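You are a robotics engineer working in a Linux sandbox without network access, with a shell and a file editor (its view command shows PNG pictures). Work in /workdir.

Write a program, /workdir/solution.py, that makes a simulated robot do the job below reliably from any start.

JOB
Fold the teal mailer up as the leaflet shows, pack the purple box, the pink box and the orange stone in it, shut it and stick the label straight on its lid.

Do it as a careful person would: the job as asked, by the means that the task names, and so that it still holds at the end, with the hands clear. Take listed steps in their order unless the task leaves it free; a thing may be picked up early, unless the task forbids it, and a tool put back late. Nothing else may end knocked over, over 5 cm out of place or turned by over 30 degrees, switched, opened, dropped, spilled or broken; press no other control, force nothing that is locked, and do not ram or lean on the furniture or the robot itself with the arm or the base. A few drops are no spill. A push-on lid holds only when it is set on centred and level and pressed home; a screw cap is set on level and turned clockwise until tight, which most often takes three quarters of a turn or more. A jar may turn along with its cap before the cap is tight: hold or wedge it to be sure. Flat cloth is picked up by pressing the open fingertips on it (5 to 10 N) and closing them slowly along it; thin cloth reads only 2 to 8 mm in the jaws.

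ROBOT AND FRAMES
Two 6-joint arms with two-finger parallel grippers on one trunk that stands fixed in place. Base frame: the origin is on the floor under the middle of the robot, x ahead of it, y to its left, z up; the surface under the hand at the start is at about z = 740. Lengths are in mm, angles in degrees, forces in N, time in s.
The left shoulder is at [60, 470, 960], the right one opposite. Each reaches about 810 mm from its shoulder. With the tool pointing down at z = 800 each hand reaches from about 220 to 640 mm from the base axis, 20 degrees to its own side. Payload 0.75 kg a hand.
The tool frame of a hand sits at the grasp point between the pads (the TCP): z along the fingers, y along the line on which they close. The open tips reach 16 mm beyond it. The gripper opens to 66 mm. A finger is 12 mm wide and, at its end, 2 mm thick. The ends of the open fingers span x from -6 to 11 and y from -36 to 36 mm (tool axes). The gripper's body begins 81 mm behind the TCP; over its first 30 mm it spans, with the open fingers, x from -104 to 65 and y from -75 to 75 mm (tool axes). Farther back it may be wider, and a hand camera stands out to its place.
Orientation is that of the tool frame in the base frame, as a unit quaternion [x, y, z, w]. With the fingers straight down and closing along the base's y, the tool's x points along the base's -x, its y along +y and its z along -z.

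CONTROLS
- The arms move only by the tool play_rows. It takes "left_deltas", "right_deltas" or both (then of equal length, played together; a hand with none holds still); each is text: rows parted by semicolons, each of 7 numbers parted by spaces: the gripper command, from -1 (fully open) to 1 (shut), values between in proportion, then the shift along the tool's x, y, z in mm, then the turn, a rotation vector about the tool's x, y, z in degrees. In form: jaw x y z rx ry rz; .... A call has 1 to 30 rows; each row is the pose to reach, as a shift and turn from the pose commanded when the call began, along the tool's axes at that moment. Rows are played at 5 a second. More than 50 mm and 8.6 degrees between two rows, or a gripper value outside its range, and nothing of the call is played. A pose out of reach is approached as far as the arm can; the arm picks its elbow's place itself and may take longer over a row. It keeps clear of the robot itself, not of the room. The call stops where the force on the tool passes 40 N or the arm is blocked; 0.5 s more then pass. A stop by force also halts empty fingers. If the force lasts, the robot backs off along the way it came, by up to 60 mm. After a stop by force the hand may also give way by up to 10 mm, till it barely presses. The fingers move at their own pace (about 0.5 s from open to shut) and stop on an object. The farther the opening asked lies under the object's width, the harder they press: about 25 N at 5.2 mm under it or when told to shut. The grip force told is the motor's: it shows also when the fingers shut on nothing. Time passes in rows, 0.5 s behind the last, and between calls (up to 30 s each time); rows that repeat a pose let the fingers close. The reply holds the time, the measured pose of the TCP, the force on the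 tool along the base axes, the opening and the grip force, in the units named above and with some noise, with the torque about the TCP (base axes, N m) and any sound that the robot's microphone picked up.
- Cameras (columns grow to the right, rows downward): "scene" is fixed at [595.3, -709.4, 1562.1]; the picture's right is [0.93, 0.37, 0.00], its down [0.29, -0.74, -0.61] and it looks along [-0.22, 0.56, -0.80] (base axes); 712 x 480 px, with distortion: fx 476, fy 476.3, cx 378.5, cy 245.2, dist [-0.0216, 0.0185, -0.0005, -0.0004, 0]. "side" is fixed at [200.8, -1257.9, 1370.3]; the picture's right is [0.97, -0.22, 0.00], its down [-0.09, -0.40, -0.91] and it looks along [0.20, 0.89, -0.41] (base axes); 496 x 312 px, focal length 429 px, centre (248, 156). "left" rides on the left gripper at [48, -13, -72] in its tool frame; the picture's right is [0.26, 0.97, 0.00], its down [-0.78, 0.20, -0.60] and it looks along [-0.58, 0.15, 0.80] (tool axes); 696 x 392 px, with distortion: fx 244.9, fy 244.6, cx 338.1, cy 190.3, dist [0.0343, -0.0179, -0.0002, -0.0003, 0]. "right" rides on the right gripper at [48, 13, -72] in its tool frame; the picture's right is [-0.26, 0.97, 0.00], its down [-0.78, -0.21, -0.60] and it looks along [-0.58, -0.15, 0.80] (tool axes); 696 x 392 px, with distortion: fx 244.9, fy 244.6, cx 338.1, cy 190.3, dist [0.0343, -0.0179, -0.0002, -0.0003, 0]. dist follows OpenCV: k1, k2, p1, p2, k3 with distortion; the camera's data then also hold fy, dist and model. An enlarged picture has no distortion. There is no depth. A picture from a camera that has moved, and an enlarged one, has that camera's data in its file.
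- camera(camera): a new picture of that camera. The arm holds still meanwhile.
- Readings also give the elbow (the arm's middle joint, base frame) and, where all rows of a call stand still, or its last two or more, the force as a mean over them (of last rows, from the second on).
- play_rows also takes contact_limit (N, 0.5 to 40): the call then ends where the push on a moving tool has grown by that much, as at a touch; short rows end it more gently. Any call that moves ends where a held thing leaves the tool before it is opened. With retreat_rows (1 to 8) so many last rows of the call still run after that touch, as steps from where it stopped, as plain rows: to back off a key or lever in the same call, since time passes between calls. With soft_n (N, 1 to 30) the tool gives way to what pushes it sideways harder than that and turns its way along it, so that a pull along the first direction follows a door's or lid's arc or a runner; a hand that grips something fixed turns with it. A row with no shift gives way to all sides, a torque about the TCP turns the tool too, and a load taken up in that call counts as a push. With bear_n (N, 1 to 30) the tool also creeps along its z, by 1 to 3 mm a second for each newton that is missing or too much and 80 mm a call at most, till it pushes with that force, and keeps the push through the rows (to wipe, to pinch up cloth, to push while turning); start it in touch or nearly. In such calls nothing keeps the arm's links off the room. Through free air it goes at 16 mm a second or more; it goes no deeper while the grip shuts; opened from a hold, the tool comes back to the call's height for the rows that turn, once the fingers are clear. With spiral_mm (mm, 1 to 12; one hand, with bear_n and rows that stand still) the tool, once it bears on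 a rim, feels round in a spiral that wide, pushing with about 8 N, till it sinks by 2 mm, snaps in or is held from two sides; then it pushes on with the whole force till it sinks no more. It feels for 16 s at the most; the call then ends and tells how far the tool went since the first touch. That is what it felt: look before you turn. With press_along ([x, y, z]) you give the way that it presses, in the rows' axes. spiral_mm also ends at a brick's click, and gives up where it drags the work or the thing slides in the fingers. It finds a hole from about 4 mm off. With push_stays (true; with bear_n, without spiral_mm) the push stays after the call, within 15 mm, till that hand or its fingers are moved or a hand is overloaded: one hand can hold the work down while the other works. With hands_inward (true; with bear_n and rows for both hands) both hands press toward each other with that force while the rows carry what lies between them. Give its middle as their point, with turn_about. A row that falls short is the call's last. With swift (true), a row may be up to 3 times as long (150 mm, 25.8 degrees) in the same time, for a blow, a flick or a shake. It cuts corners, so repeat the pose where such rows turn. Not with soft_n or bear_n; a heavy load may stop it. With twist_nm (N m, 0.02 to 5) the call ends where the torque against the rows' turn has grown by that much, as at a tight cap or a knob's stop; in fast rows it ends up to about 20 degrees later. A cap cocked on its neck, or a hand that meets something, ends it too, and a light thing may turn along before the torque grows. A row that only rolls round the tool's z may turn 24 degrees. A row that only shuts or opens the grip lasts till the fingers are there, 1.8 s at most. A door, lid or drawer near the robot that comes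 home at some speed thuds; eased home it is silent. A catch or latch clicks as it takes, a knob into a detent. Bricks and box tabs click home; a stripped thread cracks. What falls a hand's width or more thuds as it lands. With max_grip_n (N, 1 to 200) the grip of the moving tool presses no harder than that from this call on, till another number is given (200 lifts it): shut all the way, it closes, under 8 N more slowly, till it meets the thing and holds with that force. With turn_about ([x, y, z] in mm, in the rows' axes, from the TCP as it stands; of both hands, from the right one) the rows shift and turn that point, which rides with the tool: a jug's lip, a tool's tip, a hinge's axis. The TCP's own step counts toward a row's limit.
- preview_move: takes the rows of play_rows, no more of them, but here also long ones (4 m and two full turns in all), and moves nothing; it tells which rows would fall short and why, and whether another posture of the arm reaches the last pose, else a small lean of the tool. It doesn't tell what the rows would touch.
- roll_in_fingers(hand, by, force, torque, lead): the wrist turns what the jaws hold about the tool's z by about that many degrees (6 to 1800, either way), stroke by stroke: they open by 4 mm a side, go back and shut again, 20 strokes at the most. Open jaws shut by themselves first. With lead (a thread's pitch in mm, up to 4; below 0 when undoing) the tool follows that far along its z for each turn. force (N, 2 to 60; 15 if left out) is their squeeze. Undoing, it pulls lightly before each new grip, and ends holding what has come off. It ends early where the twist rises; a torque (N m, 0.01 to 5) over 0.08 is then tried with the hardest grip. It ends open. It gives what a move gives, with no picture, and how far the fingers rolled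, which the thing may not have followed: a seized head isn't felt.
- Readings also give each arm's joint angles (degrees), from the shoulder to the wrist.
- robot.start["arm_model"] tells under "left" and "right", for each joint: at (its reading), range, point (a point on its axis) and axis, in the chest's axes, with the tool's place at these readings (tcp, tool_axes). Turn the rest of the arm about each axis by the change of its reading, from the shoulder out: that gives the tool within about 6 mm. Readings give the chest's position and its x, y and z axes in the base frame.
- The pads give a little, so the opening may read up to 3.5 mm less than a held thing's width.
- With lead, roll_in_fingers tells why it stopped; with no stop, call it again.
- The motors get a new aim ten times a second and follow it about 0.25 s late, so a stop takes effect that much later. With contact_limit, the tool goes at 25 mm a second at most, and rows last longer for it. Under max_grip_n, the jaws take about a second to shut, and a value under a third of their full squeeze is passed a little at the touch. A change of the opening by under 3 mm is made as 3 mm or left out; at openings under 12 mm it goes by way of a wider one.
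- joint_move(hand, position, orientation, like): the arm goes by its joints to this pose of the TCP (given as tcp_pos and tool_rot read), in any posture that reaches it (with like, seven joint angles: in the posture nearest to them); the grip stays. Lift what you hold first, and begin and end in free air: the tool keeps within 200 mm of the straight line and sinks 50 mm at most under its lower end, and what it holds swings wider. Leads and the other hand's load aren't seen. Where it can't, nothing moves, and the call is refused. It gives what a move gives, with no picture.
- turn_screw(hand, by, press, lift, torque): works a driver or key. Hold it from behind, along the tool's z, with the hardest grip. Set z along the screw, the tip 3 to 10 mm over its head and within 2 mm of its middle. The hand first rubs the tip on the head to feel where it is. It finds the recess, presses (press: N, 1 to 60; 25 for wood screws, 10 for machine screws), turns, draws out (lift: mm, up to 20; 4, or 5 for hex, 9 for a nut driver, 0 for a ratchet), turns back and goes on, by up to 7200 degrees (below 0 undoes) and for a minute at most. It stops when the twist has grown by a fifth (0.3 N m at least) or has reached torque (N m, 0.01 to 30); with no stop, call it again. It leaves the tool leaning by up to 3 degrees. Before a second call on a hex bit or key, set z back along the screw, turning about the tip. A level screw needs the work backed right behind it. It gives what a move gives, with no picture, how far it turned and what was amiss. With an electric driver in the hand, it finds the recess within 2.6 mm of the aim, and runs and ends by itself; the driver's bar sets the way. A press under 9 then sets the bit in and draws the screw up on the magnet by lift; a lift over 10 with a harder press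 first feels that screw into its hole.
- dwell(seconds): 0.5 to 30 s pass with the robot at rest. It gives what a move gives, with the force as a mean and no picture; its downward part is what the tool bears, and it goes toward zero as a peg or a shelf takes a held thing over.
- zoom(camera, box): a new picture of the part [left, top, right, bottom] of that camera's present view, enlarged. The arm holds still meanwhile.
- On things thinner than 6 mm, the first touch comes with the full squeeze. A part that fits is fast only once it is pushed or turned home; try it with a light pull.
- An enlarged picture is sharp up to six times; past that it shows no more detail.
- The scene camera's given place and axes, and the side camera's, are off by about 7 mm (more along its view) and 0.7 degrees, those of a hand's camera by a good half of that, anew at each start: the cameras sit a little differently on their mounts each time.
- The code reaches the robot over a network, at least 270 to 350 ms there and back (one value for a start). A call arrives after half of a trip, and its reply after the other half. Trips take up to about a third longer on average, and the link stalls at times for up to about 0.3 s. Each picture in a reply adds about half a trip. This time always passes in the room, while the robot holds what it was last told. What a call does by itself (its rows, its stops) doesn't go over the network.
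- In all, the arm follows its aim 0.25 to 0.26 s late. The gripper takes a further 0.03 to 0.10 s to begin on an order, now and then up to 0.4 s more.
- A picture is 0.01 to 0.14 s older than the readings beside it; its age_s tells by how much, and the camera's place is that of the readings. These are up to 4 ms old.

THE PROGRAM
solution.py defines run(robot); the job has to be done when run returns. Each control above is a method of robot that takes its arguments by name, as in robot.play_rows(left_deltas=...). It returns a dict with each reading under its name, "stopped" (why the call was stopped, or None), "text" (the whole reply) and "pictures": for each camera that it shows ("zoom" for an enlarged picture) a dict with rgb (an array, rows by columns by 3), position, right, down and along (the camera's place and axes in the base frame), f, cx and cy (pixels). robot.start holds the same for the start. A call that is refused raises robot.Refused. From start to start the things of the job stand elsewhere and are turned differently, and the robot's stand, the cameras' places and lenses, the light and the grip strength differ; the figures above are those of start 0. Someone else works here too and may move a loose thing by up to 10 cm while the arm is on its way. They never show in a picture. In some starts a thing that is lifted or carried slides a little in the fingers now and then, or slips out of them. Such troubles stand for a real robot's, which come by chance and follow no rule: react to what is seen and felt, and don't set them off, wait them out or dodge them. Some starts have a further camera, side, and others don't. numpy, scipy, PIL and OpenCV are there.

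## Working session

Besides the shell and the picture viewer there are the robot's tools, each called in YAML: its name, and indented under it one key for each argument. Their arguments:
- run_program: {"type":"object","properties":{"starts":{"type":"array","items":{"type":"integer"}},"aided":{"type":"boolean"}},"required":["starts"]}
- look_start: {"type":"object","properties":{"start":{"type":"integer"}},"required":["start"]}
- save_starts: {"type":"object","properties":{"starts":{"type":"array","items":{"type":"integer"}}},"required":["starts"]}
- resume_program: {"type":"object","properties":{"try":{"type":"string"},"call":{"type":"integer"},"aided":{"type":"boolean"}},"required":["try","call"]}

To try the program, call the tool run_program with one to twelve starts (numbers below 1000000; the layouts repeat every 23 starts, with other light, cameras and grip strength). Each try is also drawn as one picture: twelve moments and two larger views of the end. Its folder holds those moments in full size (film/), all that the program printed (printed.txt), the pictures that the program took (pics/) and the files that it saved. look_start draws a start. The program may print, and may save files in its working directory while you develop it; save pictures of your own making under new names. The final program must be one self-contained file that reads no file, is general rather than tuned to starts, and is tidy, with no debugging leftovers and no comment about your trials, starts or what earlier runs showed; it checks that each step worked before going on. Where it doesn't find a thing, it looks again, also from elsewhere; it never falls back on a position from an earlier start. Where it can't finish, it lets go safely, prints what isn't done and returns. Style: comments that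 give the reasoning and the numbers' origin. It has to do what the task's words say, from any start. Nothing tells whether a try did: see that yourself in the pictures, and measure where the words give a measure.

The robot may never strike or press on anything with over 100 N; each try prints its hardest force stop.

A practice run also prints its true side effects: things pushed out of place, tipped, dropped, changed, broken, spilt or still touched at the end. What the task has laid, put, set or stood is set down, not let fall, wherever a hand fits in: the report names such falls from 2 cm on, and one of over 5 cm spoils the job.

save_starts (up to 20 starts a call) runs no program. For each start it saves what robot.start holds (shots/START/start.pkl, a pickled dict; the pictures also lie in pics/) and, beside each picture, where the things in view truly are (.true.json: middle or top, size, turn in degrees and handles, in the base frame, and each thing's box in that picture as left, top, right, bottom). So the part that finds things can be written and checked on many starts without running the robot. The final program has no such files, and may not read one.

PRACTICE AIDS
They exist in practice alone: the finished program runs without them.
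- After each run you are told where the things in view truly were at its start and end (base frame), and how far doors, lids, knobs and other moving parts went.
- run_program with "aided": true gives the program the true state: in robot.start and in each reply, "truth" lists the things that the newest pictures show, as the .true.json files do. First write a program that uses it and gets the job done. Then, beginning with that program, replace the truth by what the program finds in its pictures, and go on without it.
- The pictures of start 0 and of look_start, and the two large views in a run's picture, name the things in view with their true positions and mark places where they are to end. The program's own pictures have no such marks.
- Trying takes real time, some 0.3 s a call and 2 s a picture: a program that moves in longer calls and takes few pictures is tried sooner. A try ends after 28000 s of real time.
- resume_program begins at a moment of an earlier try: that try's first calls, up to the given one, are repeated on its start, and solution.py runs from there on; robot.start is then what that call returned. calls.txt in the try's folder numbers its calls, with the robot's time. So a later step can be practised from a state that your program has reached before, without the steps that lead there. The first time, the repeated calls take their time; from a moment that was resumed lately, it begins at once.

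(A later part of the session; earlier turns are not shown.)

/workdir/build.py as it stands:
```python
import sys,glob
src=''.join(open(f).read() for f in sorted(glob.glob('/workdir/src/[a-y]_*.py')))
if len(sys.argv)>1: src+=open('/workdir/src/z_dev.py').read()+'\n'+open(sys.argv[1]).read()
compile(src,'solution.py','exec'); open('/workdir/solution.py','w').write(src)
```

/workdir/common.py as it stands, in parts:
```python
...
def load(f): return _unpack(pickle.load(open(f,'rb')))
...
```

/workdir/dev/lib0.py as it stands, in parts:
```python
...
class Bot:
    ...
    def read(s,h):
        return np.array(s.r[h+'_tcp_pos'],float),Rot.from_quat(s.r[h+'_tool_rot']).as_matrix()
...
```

```bash
cd /workdir; cat src/i_lid.py src/j_label.py src/k_job.py
```

```text
# ---------------------------------------------------------------- packing and shutting

# The three do not fit side by side with room for fingers, so the long box goes in first and the other two across it.
# All stay clear of the walls, where the lid's wings and flap come down.
# name: X and Y in the mailer, the height of what it lies on, the turn of its long side.
BERTHS = {"purple box": (3, 4, CARD, 0), "pink box": (37, 5, CARD + 16, 90), "orange stone": (-28, 5, CARD + 16, 90)}
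CLOSED = {"lid": 91, "flap": 89}


def berth_of(mailer, name):
    x, y, z, turn = BERTHS[name]
    return Thing(mailer.at(x, y, z + GOODS[name][2] / 2), mailer.yaw + turn, GOODS[name])


def lid_ways(mailer, tag):
    """Ways to take the upright lid from above, just under the flap's crease."""
    Q = mailer.frames()["lid"][0]
    for x, slant, roll in itertools.product((20, 45), (0, 15, 30), (0, 180)):
        R = turned(Q[:, 2] * slant * -TAGS[tag]) @ tool_axes(-Q[:, 1], Q[:, 2]) @ about_z(roll)
        station = (mailer.on("lid", TAGS[tag] * x, 200), R, jaw_for(40))
        yield slant / 8 + x / 10, [backed(station, 85), station]


def wing_ways(mailer, tag):
    """Ways to push a wing round with the shut fingers, from behind the upright lid."""
    s, name = TAGS[tag], "wing " + tag
    for lean, slant, roll in itertools.product((25, 40), (15, 30, 45), range(0, 360, 45)):
        arc = [touching(mailer.folded({name: a}), name, (s * 120, 176), leaning(-mailer.axes[:, 1], np.interp(a, [0, 100], [5, lean]), -s * slant, roll))
               for a in np.linspace(mailer.angles[name] - 20, peak_of(name), 16)]
        yield 0, [raised(arc[0], 50)] + arc


def steady_ways(mailer, tag):
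    """Ways to press the box on the table by the outer edge of a side wall."""
    s = TAGS[tag]
    for lean, roll in itertools.product((20, 30, 40), (0, 180)):
        station = (mailer.at(s * 91, -10, 62.5), leaning(s * mailer.axes[:, 0], lean, 0, roll), SHUT)
        yield abs(lean - 30) / 5, [raised(station, 50), station]


def flap_ways(mailer, tag):
    """Ways to pinch the flap and bend it forward. The lid is left where it stands."""
    Q = mailer.frames()["flap"][0]
    for x, slant, roll, peak in itertools.product((10, 30), (0, 15, 30), (0, 180), (100, 90, 80)):
        R = turned(Q[:, 2] * slant * -TAGS[tag]) @ tool_axes(-Q[:, 1], Q[:, 2]) @ about_z(roll)
        grip = (mailer.on("flap", TAGS[tag] * x, 228), R, jaw_for(40))
        arc = [carried(grip, "flap", mailer, mailer.folded({"flap": a})) for a in np.linspace(mailer.angles["flap"], peak, 9)[1:]]
        yield slant / 8 + (100 - peak), [backed(grip, 60), grip] + arc


def shut_ways(mailer, tag):
    """The near finger bends the flap down and in, so that it passes inside the front wall; the far one takes the lid home."""
    s, rear = TAGS[tag], mailer.axes[:, 1]
    for x, slant, roll in itertools.product((10, 30), (0, 15, 30), (0, 180)):
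        def tips(lid, flap):
            shape = mailer.folded({"lid": lid, "flap": flap})
            return shape.on("flap", s * x, np.interp(lid, [15, 50, 64, 73], [252, 244, 243, 233]), -CARD / 2), shape.on("lid", s * x, 181, -CARD / 2)

        def station(near, far):
            across = unit(far - near)
            R = turned(across * s * slant) @ tool_axes(cross(across, mailer.axes[:, 0]), across) @ about_z(roll)
            return (near + far) / 2 - R[:, 2] * 5 * sind(slant), R, jaw_for(np.linalg.norm(far - near))

        span = 66 * unit(rear + 0.3 * UP)
        stations = [station(tips(*a)[0], tips(*a)[0] + span) for a in ((0, mailer.angles["flap"] - 12), (4, 60), (14, 75), (28, 88), (40, 98))]
        stations += [station(*tips(*a)) for a in ((48, 108), (50, 118), (58, 118), (66, 114), (73, 104))]
        stations += [station(tips(lid, 90)[1] - opening * (rear * cosd(lean) + UP * sind(lean)), tips(lid, 90)[1])
                     for lid, opening, lean in ((81, 44, 12), (90, 50, 8))]
        yield slant / 8, [raised(stations[0], 35)] + stations


class Closer(Folder):
    def plan_packing(self, mailer):
        """The cost of packing the goods, each with the hand on whose side it lies. It is higher if one has to be moved first."""
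        total, packed = 0, []
        for name in BERTHS:
            berth, side = berth_of(mailer, name), side_of(self.things[name])
            ways = list(carry_ways(self.things[name], berth, mailer))
            around = self.around(side, GOODS, [as_met(mailer, name)], [])
            around.things += packed
            cost = self.best(side, ways, around, 10)[0]
            if np.isinf(cost):
                cost = 60 + self.best(side, [(cost, stations[2:]) for cost, stations in ways], around, 10)[0]
            total, packed = total + cost, packed + [berth.solid]
        return total

    def well_packed(self, name):
        """Whether it lies in the tray, clear of where the lid's wings and flap come down."""
        x, y, _ = self.mailer.local(self.things[name].solid.points).T
        return np.abs(x).max() < 77 and -46 < y.min() and y.max() < 58

    def pack(self, name):
        """Lay one of the goods in its berth, and see that it is there."""
        berth = berth_of(self.mailer, name)
        self.spot(name)
        thing = self.things[name]        # it may have slipped from the jaws before, in the tray or beside it
        height = berth.middle[2] if in_tray(thing, self.mailer) else TABLE + thing.size[2] / 2
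        self.things[name] = Thing((*thing.middle[:2], height), thing.yaw, thing.size)
        if self.plan_shift(name, berth)[2] is None:
            if self.well_packed(name):
                return
            if not self.put_aside(name, card_points(self.mailer), berth):
                raise Trouble(f"the hands find no way to the tray with the {name}")
        self.shift(name, berth)
        self.locate()
        self.spot(name)
        if not self.well_packed(name):
            raise Trouble(f"the {name} does not lie where it should")

    def plan_wing(self, mailer, side):
        name = "wing " + TAG_OF[side]
        return self.pair(side, wing_ways(mailer, TAG_OF[side]), [name], lid_ways(mailer, TAG_OF[other_side(side)]), ["lid", "flap"], swung(mailer, name))

    def fold_wing(self, side):
        """One hand holds the lid while the other folds a wing."""
        name, holder = "wing " + TAG_OF[side], other_side(side)
        _, work, hold = self.staged(lambda mailer: self.plan_wing(mailer, side), f"fold the {name}")
        self.approach(side, work)
        self.take_hold(holder, *hold)
        self.bear_down(holder, 4)
        self.push_round(side, name, work, self.mailer.angles[name] - 20)
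        self.mailer = self.mailer.folded({name: rest_of(name)})
        self.let_go(holder, 85)
        self.locate(name)
        if self.mailer.angles[name] < 84:
            raise Trouble(f"the {name} has not stayed in")

    def plan_lid(self, mailer, ways):
        """One hand works on the lid while the other presses the box down."""
        return cheapest(self.pair(side, ways(mailer, TAG_OF[side]), branch("lid"), steady_ways(mailer, tag), side_panels(tag) + ["wing " + tag], [mailer])
                        for side, tag in zip(SIDES, "RL"))

    def steadied(self, ways, purpose):
        side, work, hold = self.staged(lambda mailer: self.plan_lid(mailer, ways), purpose)
        self.approach(side, work)
        self.press(other_side(side), hold)
        return side, work

    def fold_flap(self):
        side, (above, grip, *arc) = self.steadied(flap_ways, "fold the flap")
        self.take_hold(side, above, grip)
        self.go(side, arc, turn=5, free=False)
        self.go(side, arc[-2:3:-1], turn=5, free=False)
        self.let_go(side)
        self.mailer = self.mailer.folded({"flap": rest_after(self.mailer.angles["flap"] + np.linalg.norm(turn_of(arc[-1][1] @ grip[1].T)))})
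        self.lift_off(other_side(side))
        self.locate("flap")
        if self.mailer.angles["flap"] < 30:
            raise Trouble("the flap has not stayed bent")

    def shut(self):
        side, (_, *path) = self.steadied(shut_ways, "shut the lid")
        self.go(side, path[:1], step=15)
        for part in (path[1:7], path[7:9], path[9:10], path[10:11], path[11:]):
            self.go(side, part, step=5, turn=3, glide=True, free=False)
        self.go(side, [self.arms[side].pushing(path[-1], -8 * UP)], step=4, free=False)
        self.go(side, [path[-1], raised(path[-1], 70)], step=10, free=False)
        self.mailer = self.mailer.folded(CLOSED)
        self.lift_off(other_side(side))
        self.see_shut()

    def see_shut(self):
        """Unless its flap is in, the lid springs half way open."""
        self.locate("lid")
        if self.mailer.angles["lid"] < 75:
            raise Trouble("the lid has not stayed shut")
        self.mailer = self.mailer.folded(CLOSED)


# ---------------------------------------------------------------- the label

TAB = 38                 # its free edge bends up about a line this far in
LID = 59.6               # the shut lid's face above the table
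# The label's middle: a little to the right as in the leaflet, and 2 mm behind the lid's middle, as it creeps forward when pressed.
STUCK = vec(18, 3.5, LID + 3)


def label_station(middle, axes, corner, bend, skew, roll, opening=0.0, depth=0.0):
    """The hand at a front corner of the flat label, with that corner bent up into the plane of the pads.

    The fingers lie in that plane, turned by skew from straight ahead. Open jaws have their lower finger under the flat corner."""
    plane = axes @ turned(vec(-bend, 0, 0))
    under = max(0.0, TAB * sind(bend) + 5 - opening / 2) if opening else 0.0
    tip = middle + axes @ vec(corner * 39, TAB - LABEL[1] / 2, 0) + plane @ vec(0, 16 - TAB + depth, -under)
    return tip, plane @ about_z(-skew) @ tool_axes(vec(0, 1, 0), UP) @ about_z(roll), jaw_for(opening)


def label_ways(mailer, label):
    """Ways to peel the label off by a corner, which alone frees it, and to rest it on the lid.

    With the pinched corner some 30 mm up, the rear edge lies on the lid but does not stick yet."""
    feeder = vec(*label.middle[:2], FEED), label.axes
    for corner, skew, roll, take, lay in itertools.product((1, -1), (-15, 0, 15, 30, 45, 60, 75), (0, 180), (20, 30, 40, 50, 60), (30, 40, 50)):
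        hold = (corner, take, -corner * skew, roll)
        opening, depth = min(66, 2 * TAB * sind(take) + 14), TAB * (1 - cosd(take))
        grip = label_station(*feeder, *hold)
        laid = (mailer.at(*STUCK + (corner * 43, -33.5, 11 + 0.4 * lay)), label_station(0, mailer.axes, corner, lay, -corner * skew, roll)[1], SHUT)
        yield (take + lay + abs(skew - 15)) / 10, [label_station(*feeder, *hold, opening, depth - 45), label_station(*feeder, *hold, opening, depth),
                                                   grip, raised(grip, 90), raised(laid, 90), laid, backed(laid, 40, jaw_for(20))]


def find_stuck_label(view, mailer):
    """Where the white label lies on the teal lid, and how well it matched.

    While it is held only its rear edge is down, so that edge alone gives the exact place."""
    def evidence(points):
        return np.nan_to_num(view.seen(-view.card, points + UP * (TABLE + STUCK[2])))

    whole = [(-1, oblong(*LABEL / 2 + (8, 3))), (1, oblong(*LABEL / 2)), (0.1, oblong(*LABEL / 2 - 7))]
    score, place, yaw = match(evidence, [whole], region(mailer.at(*STUCK), 40), mailer.yaw + np.arange(-36, 37, 3), 2)
    rear = [(-1, oblong(56, 38, 49)), (1, oblong(50, 38, 46))]
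    sharp, *exact = match(evidence, [rear], region(place, 12), yaw + np.arange(-8, 8.1, 0.5), 0.5)
    # The edge scores 0.9 with teal all along behind it, and 0.5 where it overhangs the lid.
    place, yaw = exact if sharp > 0.77 else (place + 5 * mailer.axes[:2, 1], yaw)
    return Thing((*place, TABLE + STUCK[2]), yaw, (*LABEL, 1)), score


class Labeller(Closer):
    def tack_ways(self, side, mailer):
        """Ways to press the shut fingers on the label's rear edge, which does not draw it out of place."""
        spot = mailer.at(*STUCK + (0, 35, 0))
        home = unit((self.arms[side].points[1] - spot) * (1, 1, 0))
        for heading, lean, roll in itertools.product((0, -40, 40, -80, 80), (10, 25, 40), (0, 90, -90)):
            station = (spot, leaning(about_z(heading) @ home, lean, 0, roll), SHUT)
            yield lean / 8 + abs(heading) / 40, [raised(station, 60), station]

    def plan_label(self, mailer):
        """One hand brings the label; the other tacks it down, or it would stay on the finger."""
        ways = list(label_ways(mailer, self.things["label"]))
        return cheapest(self.pair(side, ways, [*PANELS, "label"], self.tack_ways(other_side(side), mailer), PANELS, [mailer]) for side in SIDES)

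    def spot_label(self):
        middle, side = self.things["label"].middle, side_of(self.things["label"])
        self.park(other_side(side))
        for distance in (230, 330):
            label, score = find_label(self.peer(side, middle, distance), region(middle, 130))
            if score > FOUND:
                self.things.update(label=label, feeder=feeder_of(label))
                return
        raise Trouble("the label is not on its feeder")

    def see_label(self, side):
        """The label's middle, how far that is off its place along the mailer's axes, and the turn that would set it straight.

        Lid and label are measured in one picture, so that the camera's errors cancel."""
        for distance, slant in ((290, 0), (330, 20), (380, 35)):
            view = self.peer(side, self.mailer.at(0, 0, LID), distance, slant)
            self.mailer = fit_mailer(self.mailer, [view], {"x": 6, "y": 6, "yaw": 1.5}, (0.1, 0.02))[0]
            label, score = find_stuck_label(view, self.mailer)
            if score > FOUND:
                return label.middle, self.mailer.local(label.middle) - STUCK, wrap(self.mailer.yaw - label.yaw)
        raise Trouble("the label is not on the lid")

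    def lay_label(self):
        self.spot_label()
        side, stations, _ = self.staged(self.plan_label, "bring the label")
        _, at, grip, up, over, laid, _ = stations
        helper = other_side(side)
        self.approach(side, stations)
        self.go(side, [at], step=8, settle=True)
        self.go(side, [grip] * 4, step=5, glide=True, max_grip_n=200)
        self.go(side, [raised(grip, 25)], step=3)
        self.go(side, [up], step=8)
        self.travel(side, over)
        self.go(side, [raised(laid, 40)], step=15)
        for tries_left in range(5, -1, -1):
            self.go(side, [laid], step=4, turn=3, settle=True)
            middle, off, turn = self.see_label(helper)
            if not tries_left or (abs(off[0]) < 5 and abs(off[1]) < 2 and abs(turn) < 1.3):
                break
            tip, R = self.arms[side].tip()
            tip = middle - 0.7 * self.mailer.axes @ off + about_z(turn) @ (tip - middle)       # the whole step would overshoot
            laid = (vec(*tip[:2], laid[0][2]), about_z(turn) @ R, SHUT)
        self.press(helper, self.choose(helper, self.tack_ways(helper, self.mailer), self.around(helper, PANELS), "tack the label"))
        self.go(side, [backed(laid, 0, jaw_for(10))] * 3)
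        self.go(side, [backed(laid, 40, jaw_for(10))], step=3)
        self.lift_off(helper)
        self.park(side)
        del self.things["label"]

    def smooth_ways(self, side):
        """Ways to dab the whole label, from the tack outwards. Wiping would drag the light box along."""
        spots = [(x, y) for y in (35, 0, -35) for x in (0, -21, -41, 21, 41)]
        for cost, (_, (_, R, _)) in self.tack_ways(side, self.mailer):
            dabs = [(self.mailer.at(*STUCK + (x, y, y / 30 - 2)), R, SHUT) for x, y in spots]
            yield cost + 40 * (1 + R[2, 2]), [raised(dabs[0], 60)] + dabs

    def smooth(self):
        self.locate()
        _, side, stations = cheapest((cost, side, stations) for side in SIDES
                                     for cost, stations in [self.best(side, self.smooth_ways(side), self.around(side, PANELS, others=[]))])
        if stations is None:
            raise Trouble("the hands have no room to press the label on")
        self.approach(side, stations)
        for dab in stations[1:]:
            pressed = self.arms[side].pushing(dab, -12 * UP)
            self.go(side, [raised(dab, 8), dab, pressed, pressed, pressed], step=8, free=False)
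            self.go(side, [dab, raised(dab, 8)], step=8, free=False)
        self.go(side, [raised(dab, 70)])
        self.see_shut()
        _, off, turn = self.see_label(side)
        if abs(turn) > 5 or abs(off[1] + 2) > 7:
            raise Trouble("the label does not sit straight on the lid")


# ---------------------------------------------------------------- the job

class Job(Labeller):
    def plan_finish(self, mailer):
        """The cost of all the work on the lid and the label."""
        total = 0
        for side in ("right", "left"):
            total += self.plan_wing(mailer, side)[0] if total < np.inf else 0
            mailer = mailer.folded({"wing " + TAG_OF[side]: 92})
        for plan, shape in ((lambda m: self.plan_lid(m, flap_ways), {}), (lambda m: self.plan_lid(m, shut_ways), {"flap": 52}),
                            (self.plan_label, CLOSED)):
            total += plan(mailer.folded(shape))[0] if total < np.inf else 0
        return total,

    def place_tray(self):
        """Best is a place that suits the rest of the job too, so that the packed box need not be moved again."""
        def plan(mailer):
            cost = self.plan_packing(mailer)
            return cost + (min(self.plan_finish(mailer)[0], 220) if cost < np.inf else 0),

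        self.staged(plan, "pack the box", 200)

    def place_packed_tray(self):
        self.things = {name: thing for name, thing in self.things.items() if name not in GOODS}      # they ride along
        self.staged(self.plan_finish, "finish the box", 190)

    def steps(self):
        """What is done, how, and which creases have to be measured anew if it goes wrong."""
        steps = [("finding the things", self.survey, None),
                 ("folding up a first ear", self.make_handle, ["back ear L", "back ear R"])]
        steps += [(f"folding the {name}", partial(self.crease, name), [name])
                  for name in ("back ear L", "back ear R", "front", "front ear L", "front ear R", "outer L", "outer R")]
        steps += [("fetching the goods", self.fetch, []),
                  ("raising the walls and rolling the sides", self.build_tray, ["back", "front", *branch("outer L"), *branch("outer R")]),
                  ("placing the tray", self.place_tray, [])]
        steps += [(f"packing the {name}", partial(self.pack, name), []) for name in BERTHS]
        steps += [("placing the packed tray", self.place_packed_tray, [])]
        steps += [(f"folding the lid's {side} wing", partial(self.fold_wing, side), ["wing " + TAG_OF[side]]) for side in ("right", "left")]
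        return steps + [("folding the flap", self.fold_flap, ["flap"]), ("shutting the lid", self.shut, ["lid", "flap"]),
                        ("laying the label on the lid", self.lay_label, []), ("pressing the label on", self.smooth, [])]

    def withdraw(self):
        """Set down what is carried, let go, and take both hands up and aside."""
        for side, arm in self.arms.items():
            tip, R = arm.tip()
            try:
                if self.load and arm.jaw == SHUT and arm.opening > 10:
                    self.go(side, [(vec(*tip[:2], TABLE + 6), R)], step=10, free=False, contact_limit=12)
            except (Trouble, self.robot.Refused):
                pass         # it has touched down
        self.load = None
        for side, arm in self.arms.items():
            here = arm.tip() + (jaw_for(arm.opening + 20 * (arm.opening > 1)),)
            try:
                if here[0][2] < TABLE + 230:
                    self.go(side, [here] * 3 + [backed(here, 50), raised(backed(here, 50), 30)], step=12, free=False, max_grip_n=200)
            except (Trouble, self.robot.Refused):
                pass         # it is as far back as it reaches
        if self.mailer and not self.mailer.locked():
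            self.mailer = self.mailer.folded({name: min(self.mailer.angles[name], rest) for name, rest in (("back", 46), ("front", 72))})
        for side in SIDES:
            try:
                self.park(side)
            except (Trouble, self.robot.Refused):
                pass         # it stays where it was stopped

    def attempt(self, words, step, creases):
        """Do a step, trying again as often as bad luck can explain. Returns whether it has worked."""
        for count in range(8):
            try:
                if count and creases is not None:
                    self.locate(*creases)
                step()
                return True
            except Exception as trouble:       # a refused call, or a fit that a bad picture upsets, is met in the same way
                print(f"While {words}: {trouble}.")
                self.withdraw()
        return False


def run(robot):
    job = Job(robot)
    steps = job.steps()
    for k, step in enumerate(steps):
        if not job.attempt(*step):
            print("Not done:", "; ".join(words for words, _, _ in steps[k:]) + ".")
            return
    job.withdraw()
    print("The mailer is folded, packed, shut and labelled.")
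```

```bash
cd /workdir; cat src/z_dev.py | head -120; ls runs/146_start87 runs/146_start87/v | head -30; cut -c1-200 runs/146_start87/log.txt | head -150
```

```text
# ---------------------------------------------------------------- development only
import pickle, os, sys, time, traceback
np.set_printoptions(precision=1, suppress=True, linewidth=220)
LOG = open('log.txt', 'a', buffering=1)
def log(*a): print(*a, file=LOG)
TN={'floor':'teal mailer','front':'front wall','back':'back wall','lid':'lid','flap':'tuck flap'}
for t,w in (('L','left'),('R','right')):
    TN.update({f'front ear {t}':f'{w} front ear',f'back ear {t}':f'{w} back ear',f'outer {t}':f'{w} outer wall',f'top {t}':f'{w} wall top',f'inner {t}':f'{w} inner wall',f'wing {t}':f'{w} lid wing'})
SHORT={k:''.join(w[0] for w in k.split()) if ' ' in k else k[:2] for k in TN}; SHORT['floor']='TIP'
WATCH=set(); TRACE=set(); PREVIEW=set()
def hook(cls,name):
    def deco(f):
        old=getattr(cls,name) if isinstance(cls,type) else globals()[name]
        new=lambda *a,**k: f(old,*a,**k)
        if isinstance(cls,type): setattr(cls,name,new)
        else: globals()[name]=new
    return deco
@hook(Rig,'call')
def _(old,J,name,**k):
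    if name=='play_rows' and PREVIEW&{f.name for f in traceback.extract_stack()}:
        p=J.robot.preview_move(**{a:b for a,b in k.items() if 'deltas' in a}); J.n+=1; log('  preview',J.n,p['text'][:400])
    r=old(J,name,**k); J.n=getattr(J,'n',0)+1
    if 'out of reach' in r['text']: log('  reach:',r['text'][:300],{s:(a.q.round(),a.q_aim.round()) for s,a in J.arms.items()})
    if r.get('stopped') or r.get('heard') or 'out of reach' in r['text']: log('  !',J.n,r.get('stopped'),r.get('heard'),'reach'*('out of reach' in r['text']))
    if 'truth' in r:
        J.truth=getattr(J,'truth',{})
        for t in r['truth']: J.truth[t['name'].replace('teal mailer ','')]=dict(t,n=J.n)
    return r
def keep(v): return dict({k:getattr(v,k) for k in ('p','R','f','centre','dist','readings')},png=cv2.imencode('.png',v.rgb)[1],white=getattr(v,'white',1.0))
@hook(View,'balance')
def _(old,v,w): v.white=w; old(v,w)
def dump(J,tag,**k):
    if 'DRY' in globals(): return
    os.makedirs('v',exist_ok=True); pickle.dump(dict(_pack(k),truth=getattr(J,'truth',None),n=J.n),open(f'v/{J.n:04d}_{tag}.pkl','wb'))
def _pack(v):
    if isinstance(v,View): return keep(v)
    if type(v).__name__ in globals() and isinstance(globals()[type(v).__name__],type) and type(v).__module__==_pack.__module__: return ('__obj',type(v).__name__,_pack(v.__dict__))
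    if isinstance(v,dict): return {k:_pack(x) for k,x in v.items()}
    if type(v) in (list,tuple): return type(v)(_pack(x) for x in v)
    return v
def START0(): return dict(pickle.load(open('/workdir/shots/22/start.pkl','rb')))
def _unpack(v):
    if type(v) is tuple and len(v)==3 and isinstance(v[0],str) and v[0]=='__obj':
        o=globals()[v[1]].__new__(globals()[v[1]]); o.__dict__.update(_unpack(v[2])); getattr(o,'angles',{}).setdefault('floor',0.0); return o
    if isinstance(v,dict) and 'png' in v:
        w=View(dict(rgb=cv2.imdecode(v['png'],1),position=v['p'],right=v['R'][:,0],down=v['R'][:,1],along=v['R'][:,2],f=v['f'][0],fy=v['f'][1],cx=v['centre'][0]+.5,cy=v['centre'][1]+.5,dist=v['dist']),v['white']); w.readings=v['readings']; w.fingers=w.readings and finger_mask(Arm(w.readings[0],START0()),w); return w
    if isinstance(v,dict): return {k:_unpack(x) for k,x in v.items()}
    if type(v) in (list,tuple): return type(v)(_unpack(x) for x in v)
    return v
def save(J,name):
    pickle.dump(_pack({k:v for k,v in J.__dict__.items() if k not in ('robot','reply')}),open(f'ck_{name}.pkl','wb'))
def restore(robot,path):
    J=Job(robot); fresh=J.arms; J.__dict__.update(_unpack(pickle.load(open('/workdir/runs/'+path,'rb'))))
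    for s,a in J.arms.items(): a.__dict__.update({k:v for k,v in fresh[s].__dict__.items() if k not in a.__dict__})
    return J
def pose(m): return f'({m.x:.0f},{m.y:.0f},{m.yaw:.0f})'
def shape(J):
    T=getattr(J,'truth',{}); out=[]
    for k,a in J.mailer.angles.items():
        t=T.get(TN[k]); t=t.get('now',t.get('tilt')) if t and t['n']>=J.n-6 else None
        if abs(a-J.__dict__.setdefault('told',{}).get(k,0))>3 or (t is not None and abs(t-a)>4): out.append(f"{SHORT[k]}{a:.0f}"+(f"/{t:.0f}" if t is not None else '')); J.told[k]=a
    return ' '.join(out)
def off(J):
    t=getattr(J,'truth',{}).get('teal mailer')
    return f"e({J.mailer.x-t['centre'][0]:.1f},{J.mailer.y-t['centre'][1]:.1f},{wrap(J.mailer.yaw-t['yaw']):.1f})" if t else ''
def snap(J,tag='',centre=None,size=200):
    if 'DRY' in globals(): return
    if not hasattr(J,'scene0'): w=View(J.call('camera',camera='scene')['pictures']['scene']); J.scene0=(w.p,w.R,w.f,w.centre)
    p,R,f,c=J.scene0; q=((J.mailer.at(0,20,50) if centre is None else centre)-p)@R; u=q[:2]/q[2]*f+c; h=size*f[0]/q[2]
    reply=J.reply; r=J.call('zoom',camera='scene',box=[int(v) for v in (max(0,u[0]-h),max(0,u[1]-h*.7),min(712,u[0]+h),min(480,u[1]+h*.7))]); J.reply=reply
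    os.makedirs('s',exist_ok=True); cv2.imwrite(f's/{J.n:04d}_{tag}.png',np.asarray(r['pictures']['zoom']['rgb'])[...,::-1])
def note(J,side,tag):
    a=J.arms[side]; t,R=a.tip(); m=J.mailer
    A,B=sorted((m.local(t+s*R[:,1]*a.opening/2) for s in (1,-1)),key=lambda p:-np.hypot(*p[:2]))
    log('   ',J.n,tag,side[0],'A',A,'B',B,'lag',m.axes.T@(t-a.aim()[0]),'F',(m.axes.T@a.force).round(),'o',a.opening,J.reply.get(side+'_gripper_force'))
SPLIT=set()
def true_tray(J):
    t=getattr(J,'truth',{}).get('teal mailer')
    return f"tray{J.mailer.local(vec(*t['centre'])).round()}{wrap(t['yaw']-J.mailer.yaw):.1f}" if t and t['n']==J.n else ''
@hook(Rig,'go')
def _(old,J,side,stations,*a,**k):
    fr=sys._getframe(2); name=fr.f_code.co_name; tag=f'{name}{fr.f_lineno-fr.f_code.co_firstlineno}'
    for part in [[s] for s in stations] if tag in SPLIT else [stations]:
        try: old(J,side,part,*a,**k)
        finally:
            if name in WATCH or name in TRACE: note(J,side,tag)
        if name in WATCH: snap(J,tag); T=getattr(J,"truth",{}); log("        ",true_tray(J),*[f"{SHORT[k]}{T[v]['now']:.0f}" for k,v in TN.items() if v in T and T[v]['n']==J.n and abs(T[v].get('now',0))>3])
FITS=[]; PLAYS=[]
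@hook(Rig,'play')
def _(old,J,side,path,settle=False,from_reading=False,free=True,**k):
    a=J.arms[side]; rec=dict(side=side,free=free,fr=from_reading,q0=a.q.copy(),aim0=a.q_aim.copy(),cmd0=a.q_command.copy(),path=np.array([p[0] for p in path]),extra=a.extra_lead.copy(),load=bool(J.load))
    old(J,side,path,False,from_reading,free,**k)
    if 'DRY' not in globals():
        PLAYS.append(dict(rec,n=J.n,q=a.q.copy(),aim=a.q_aim.copy(),cmd=a.q_command.copy(),lag=a.tip()[0]-a.aim()[0],force=a.force,settle=settle,error=a.error.copy(),way=a.way.copy()))
        if len(PLAYS)%10==0: pickle.dump(PLAYS,open('plays.pkl','wb'))
    if settle and np.linalg.norm(a.tip()[0]-a.aim()[0])>1.2: J.play(side,path[-1:],from_reading=True)
@hook(None,'fit_mailer')
def _(old,m,views,loose,*a):
    r=old(m,views,loose,*a)
    if loose: FITS.append((m,views,r[2]['good'],r[2]['share']))
    return r
@hook(Surveyor,'locate')
def _(old,J,*creases,**k):
    FITS.clear(); before=J.mailer
    try: old(J,*creases,**k)
    finally:
        if FITS:
            log('   ',J.n,'loc',pose(J.mailer),f'd{np.hypot(before.x-J.mailer.x,before.y-J.mailer.y):.0f}',off(J),' '.join(f'{g}:{s:.2f}' for _,_,g,s in FITS if s>=max(f[3] for f in FITS)-1e-9 or (g,s)==FITS[0][2:]),shape(J))
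            dump(J,'loc',before=before,after=J.mailer,views=FITS[0][1],creases=creases)
@hook(Surveyor,'take_stock')
def _(old,J,views):
    r=old(J,views); T=getattr(J,'truth',{}); dump(J,'stock',views=views,mailer=J.mailer)
    log('   ',J.n,'stock',pose(J.mailer),off(J),np.array(J.table).ravel().round(),r,*[f"{n[:4]}{(t.middle-T[n]['centre'])[:2].round()}" if n in T else f'{n[:4]}{t.middle[:2].round()}' for n,t in J.things.items() if n!='feeder']); return r
@hook(Porter,'recognise')
def _(old,J,view,name):
    before=J.things[name]; r=old(J,view,name); t=getattr(J,'truth',{}).get(name); th=J.things[name]; dump(J,'rec',view=view,name=name,before=before)
    if 'DRY' not in globals(): log('   ',J.n,'rec',name,r and round(r),t and ((th.middle-t['centre']).round(1),round(wrap(th.yaw-t['yaw']-90*('stone' in name),180),1)))
    return r
runs/146_start87:
calls.txt
ck_0.pkl
ck_1.pkl
ck_10.pkl
ck_11.pkl
ck_12.pkl
ck_13.pkl
ck_14.pkl
ck_15.pkl
ck_16.pkl
ck_17.pkl
ck_18.pkl
ck_19.pkl
ck_2.pkl
ck_20.pkl
ck_21.pkl
ck_22.pkl
ck_3.pkl
ck_4.pkl
ck_5.pkl
ck_6.pkl
ck_7.pkl
ck_8.pkl
ck_9.pkl
ck_b.pkl
ck_r.pkl
film
film.png
log.txt
STEP 0 @0 finding the things t=0 cpu=0
    21 stock (360,-80,-100) e(2.0,-17.0,0.0) [ 242. -652.  800.  288.] ['purple box'] oran[ 11. -14.] pink[ 12. -16.] labe[ 6. -9.] leaf[ 708. -437.]
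    51 stock (360,-61,-99) e(2.3,2.1,0.5) [ 234. -637.  800.  307.] [] oran[ 3. -0.] pink[ 3. -1.] purp[1. 5.] labe[5. 0.] leaf[ 700. -424.]
STEP 1 @51 folding up a first ear t=136 cpu=13
    65 loc (363,-59,-99) d4 e(2.3,0.0,-0.4) 530:0.94 beR16/15
    65 plan fold the back ear R 2r
    80 loc (363,-58,-99) d1 e(2.3,1.8,-0.5) 544:0.96 beR88/88
STEP 2 @80 folding the back ear L t=0 cpu=15
    80 plan fold the back ear L 5l
    102 loc (365,-59,-100) d2 e(2.1,2.1,0.5) 449:0.81 436:0.82 beL92/88
STEP 3 @102 folding the back ear R t=0 cpu=16
STEP 4 @102 folding the front t=0 cpu=16
    102 carry (365,-59,-100) -> (405,30,-102)
    107 hold right [91. 80. 33.] 2.0
    113 loc (406,29,-102) d2 e(2.6,1.6,-0.0) 562:0.94 beL88/88
    113 plan fold the front infl 45l
    116 rec purple box 5 (array([4.4, 0.9, 0. ]), np.float64(0.0))
    116 shift purple box [317. 224.] -> [644. 268.]
    118 rec purple box 2 (array([3.1, 1.7, 0. ]), np.float64(0.0))
    152 loc (411,27,-103) d5 e(2.8,1.9,0.1) 633:0.86 633:0.86 fr70/70
STEP 5 @152 folding the front ear L t=0 cpu=30
    152 plan fold the front ear L 30l
    167 loc (414,25,-102) d4 e(3.6,1.7,0.5) 622:0.86 feL89/90
STEP 6 @167 folding the front ear R t=0 cpu=31
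    167 plan fold the front ear R 24r
    182 loc (414,24,-102) d1 e(1.9,1.7,0.1) 638:0.87 feR88/89
STEP 7 @182 folding the outer L t=0 cpu=33
    182 plan fold the outer L 1l
    201 loc (419,21,-103) d6 e(2.2,1.8,0.4) 634:0.85 643:0.87 oL37/36
STEP 8 @201 folding the outer R t=0 cpu=34
    201 plan fold the outer R 1r
    220 loc (423,22,-102) d4 e(1.9,1.7,0.4) 655:0.88 oR36/35
STEP 9 @220 fetching the goods t=0 cpu=35
STEP 10 @220 raising the walls and rolling the sides t=0 cpu=36
    220 plan bend the back wall 50r
    241 loc (421,21,-102) d3 e(1.6,2.6,-0.5) 625:0.87 ba40/40 oR30/29
BENT @241
    241 plan raise the walls 55r
    257 loc (420,18,-103) d3 e(2.4,0.0,-0.4) 287:0.75 317:0.85 fr90/88 ba87/88
BRACED @257 right
  ! 265 None click, click 
    268 loc (420,19,-103) d1 e(3.4,1.5,-0.3) 222:0.68 oL90/90 tL90/80 iL90/99 oR27/29
    279 loc (419,20,-104) d1 e(2.4,1.6,-1.0) 333:0.83 oR30/29
  ! 283 stopped in row 10 (right hand): the held thing left the tool; the commanded pose is now the measured one None 
  ! 291 None click, click 
    295 loc (419,22,-103) d3 e(2.9,3.3,0.6) 320:0.84 oR90/90 tR90/82 iR90/97
    305 loc (420,21,-104) d2 e(3.3,2.2,0.4) 614:0.81 609:0.83 
STEP 11 @305 placing the tray t=0 cpu=42
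    305 plan pack the box 199
STEP 12 @305 packing the purple box t=0 cpu=45
    309 rec purple box 5 (array([0.9, 5.1, 0. ]), np.float64(0.0))
    309 shift purple box [640. 270.] -> [424.  17.]
    311 rec purple box 2 (array([2. , 3.1, 0. ]), np.float64(0.0))
    326 loc (419,23,-104) d3 e(4.0,2.4,-0.2) 556:0.73 
    329 rec purple box 2 (array([3.3, 0.8, 0. ]), np.float64(0.5))
STEP 13 @329 packing the pink box t=0 cpu=48
    332 rec pink box 3 (array([ 6. , -1.2,  0. ]), np.float64(0.0))
    332 shift pink box [ 344. -462.] -> [415. -14.]
    334 rec pink box 1 (array([ 5.4, -2.5,  0. ]), np.float64(0.0))
  TROUBLE 339 the pink box is not in the jaws ['pack', 'shift']
    347 loc (419,23,-104) d0 e(3.8,2.3,-0.1) 563:0.75 
    350 rec pink box 61 (array([ 5.8, -1.8,  0. ]), np.float64(0.0))
    352 rec pink box 1 (array([ 5.7, -0.5,  0. ]), np.float64(0.0))
    352 shove pink box
    356 rec pink box 69 (array([3.5, 0.1, 0. ]), np.float64(-0.5))
    356 shift pink box [ 508. -335.] -> [ 494. -332.]
    358 rec pink box 1 (array([4.1, 0. , 0. ]), np.float64(0.0))
    368 shift pink box [ 494. -332.] -> [415. -14.]
    371 rec pink box 2 (array([2.7, 1.4, 0. ]), np.float64(-0.5))
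    387 loc (419,24,-104) d0 e(3.9,2.5,-0.0) 543:0.76 
    390 rec pink box 3 (array([2. , 2.5, 0. ]), np.float64(1.0))
STEP 14 @390 packing the orange stone t=0 cpu=57
    392 rec orange stone 6 (array([ 6.4, -3.2,  0. ]), np.float64(0.0))
    392 shift orange stone [ 325. -574.] -> [431.  49.]
    394 rec orange stone 2 (array([ 7. , -1.9,  0. ]), np.float64(-0.5))
    409 loc (419,23,-104) d1 e(2.7,1.8,0.0) 545:0.79 
    412 rec orange stone 6 (array([3.2, 1.4, 0. ]), np.float64(-2.5))
STEP 15 @412 placing the packed tray t=0 cpu=60
    412 plan finish the box 129
STEP 16 @412 folding the lid's right wing t=0 cpu=62
    412 plan fold the wing R 35r
    428 loc (419,23,-104) d1 e(4.2,1.1,-0.3) 625:0.80 629:0.81 wR91/90
STEP 17 @428 folding the lid's left wing t=0 cpu=63
    428 plan fold the wing L 28l
    444 loc (420,23,-104) d1 e(3.5,1.5,-0.2) 623:0.77 wL90/91
STEP 18 @444 folding the flap t=0 cpu=64
    444 plan fold the flap 15r
    460 loc (422,24,-104) d2 e(3.6,1.5,0.2) 657:0.81 661:0.82 fl46/44 iL90/86
STEP 19 @460 shutting the lid t=0 cpu=66
    460 plan shut the lid 27r
  ! 468 stopped in row 3 (right hand): the held thing left the tool; the commanded pose is now the measured one None 
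    483 loc (421,26,-104) d1 e(4.3,2.8,0.3) 524:0.73 580:0.73 li96/91 fl89/88 iL90/86
STEP 20 @483 laying the label on the lid t=0 cpu=67
    487 label [11. 11.  0.] (array([ 4.1,  0.8, -3. ]), np.float64(-0.5))
    487 plan bring the label 22r
    500 stuck [19.9  9.  62.6] 0.0 0.64 (420,25,-104) tray[ 2. -3.  1.]0.3 (array([22.,  4., 76.]), np.float64(0.3))
    504 stuck [18.7  0.6 62.6] -0.5 0.74 (420,25,-104) tray[ 2. -3.  1.]0.0 (array([21., -0., 76.]), np.float64(0.0))
    508 stuck [17.4  1.8 62.6] 0.0 0.71 (420,25,-104) tray[ 2. -3.  1.]0.2 (array([20.,  1., 77.]), np.float64(0.2))
STEP 21 @516 pressing the label on t=1451 cpu=70
    520 loc (420,26,-104) d1 e(3.5,2.9,0.3) 537:0.71 iL90/86
    557 loc (422,29,-104) d3 e(3.2,2.5,0.5) 502:0.66 558:0.67 li96/92
    559 stuck [20.5 -0.5 62.6] -0.5 0.83 (419,29,-104) tray[3. 0. 1.]-0.3 (array([22., -0., 59.]), np.float64(-0.3))
END 22 @559
```

```bash
cd /workdir; cat > /tmp/f.py <<'E'
import pickle,glob,sys,numpy as np
for run in sys.argv[1:]:
    last=None
    print(run)
    for f in sorted(glob.glob(f'runs/{run}/v/*.pkl')):
        d=pickle.load(open(f,'rb')); T=d['truth'] or {}
        for k,t in T.items():
            if 'feeder' in k:
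                cur=(np.round(t['centre']).tolist(),round(t['yaw']))
                if cur!=last: print('  ',f[-14:],k,cur,t['n'])
                last=cur
E
python3 /tmp/f.py 146_start87 146_start89 145_start74; cut -c1-200 runs/146_start86/log.txt | sed -n '/STEP 10/,/STEP 12/p'
```

```text
146_start87
   0021_stock.pkl label feeder ([467.0, -481.0, 777.0], -97) 21
   v/0356_rec.pkl label feeder ([477.0, -477.0, 777.0], -106) 356
   0500_stuck.pkl label feeder ([478.0, -477.0, 777.0], -106) 494
146_start89
   0022_stock.pkl label feeder ([480.0, -275.0, 777.0], -85) 22
   0578_stuck.pkl label feeder ([475.0, -277.0, 777.0], -85) 572
145_start74
   0022_stock.pkl label feeder ([473.0, -362.0, 777.0], -74) 22
   0557_stuck.pkl label feeder ([474.0, -362.0, 777.0], -72) 551
STEP 10 @288 raising the walls and rolling the sides t=0 cpu=77
    288 plan bend the back wall 33l
    307 loc (379,149,-98) d5 e(-5.8,-1.9,-0.2) 565:0.89 566:0.89 ba35/35 beL91/87 oL31/30
BENT @307
    307 carry (379,149,-98) -> (380,120,-90)
    312 hold left [ 28. -65.  37.] 2.1
    318 loc (351,121,-94) d29 e(-14.1,0.0,-0.8) 91:0.13 567:0.83 TIP33/34 fr65/62 beL87/87
    318 plan raise the walls infl
  TROUBLE 318 the hands find no way to move the mailer ['build_tray', 'staged', 'carry', 'plan_carry']
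    327 loc (350,121,-94) d1 e(-14.7,-0.4,-0.5) 609:0.86 624:0.87 
BENT @327
    327 plan raise the walls 73l
    344 loc (352,119,-91) d3 e(-5.6,-0.9,-0.9) 308:0.85 265:0.85 TIP0/0 fr85/85 ba87/87 oR34/34
BRACED @344 left
  ! 351 None click, click 
    359 loc (352,119,-91) d0 e(-7.6,-2.9,-0.9) 189:0.55 205:0.57 fr89/87 feR90/89 beR90/89 oR90/90 tR90/80 iR90/99
  TROUBLE 359 the mailer is not to be seen in the shape that it should have ['build_tray', 'roll', 'locate']
    368 loc (356,121,-90) d3 e(-4.4,-1.5,0.2) 723:0.94 730:0.94 oL27/30 iL4/1 tR90/80 iR90/99
    377 loc (357,125,-91) d4 e(-4.9,0.6,0.0) 325:0.90 tR90/82 iR90/97
    390 loc (360,135,-93) d11 e(-3.4,-1.0,-0.2) 320:0.90 beL90
    403 loc (358,143,-95) d8 e(-4.4,-0.4,0.4) 323:0.89 323:0.89 
    415 loc (355,147,-95) d5 e(-7.1,-0.8,-0.2) 296:0.76 
  ! 422 None click, click 
    427 loc (355,147,-95) d0 e(-3.7,-0.9,-0.9) 297:0.85 oL90/90 tL90/80 iL90/99
    436 loc (356,147,-95) d1 e(-4.2,-0.1,-0.1) 652:0.89 655:0.90 
STEP 11 @436 placing the tray t=0 cpu=107
    436 carry (356,147,-95) -> (355,0,-90)
    442 hold left [-90.  -9.  36.] 8.6
    449 loc (354,2,-90) d2 e(-4.9,-1.1,-0.7) 673:0.92 
    449 plan pack the box inf 166
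STEP 12 @449 packing the purple box t=0 cpu=179
```

```bash
cd /workdir; python3 build.py; python3 -m pyflakes solution.py 2>&1 | head; python3 - <<'E'
import re,ast
src=open('/workdir/solution.py').read()
t=ast.parse(src)
names=set()
for n in ast.walk(t):
    if isinstance(n,(ast.FunctionDef,ast.ClassDef)): names.add(n.name)
for n in t.body:
    if isinstance(n,ast.Assign):
        for x in ast.walk(n.targets[0]):
            if isinstance(x,ast.Name): names.add(x.id)
for n in ast.walk(t):
    if isinstance(n,ast.Attribute) and isinstance(n.ctx,ast.Store): names.add(n.attr)
for n in sorted(names):
    if len(re.findall(r'\b'+n+r'\b',src))<2: print('unused',n)
# unused locals
for f in ast.walk(t):
    if isinstance(f,ast.FunctionDef):
        st={x.id for x in ast.walk(f) if isinstance(x,ast.Name) and isinstance(x.ctx,ast.Store)}|{a.arg for a in f.args.args}
        ld={x.id for x in ast.walk(f) if isinstance(x,ast.Name) and isinstance(x.ctx,ast.Load)}
        u=st-ld-{'_','self'}
        if u: print(f.name,u)
print(len(src.splitlines()),max(map(len,src.splitlines())))
E
cp solution.py cand_147.py
```

```text
python3.13: No module named pyflakes
unused WALL
unused on_plane
2691 157
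```

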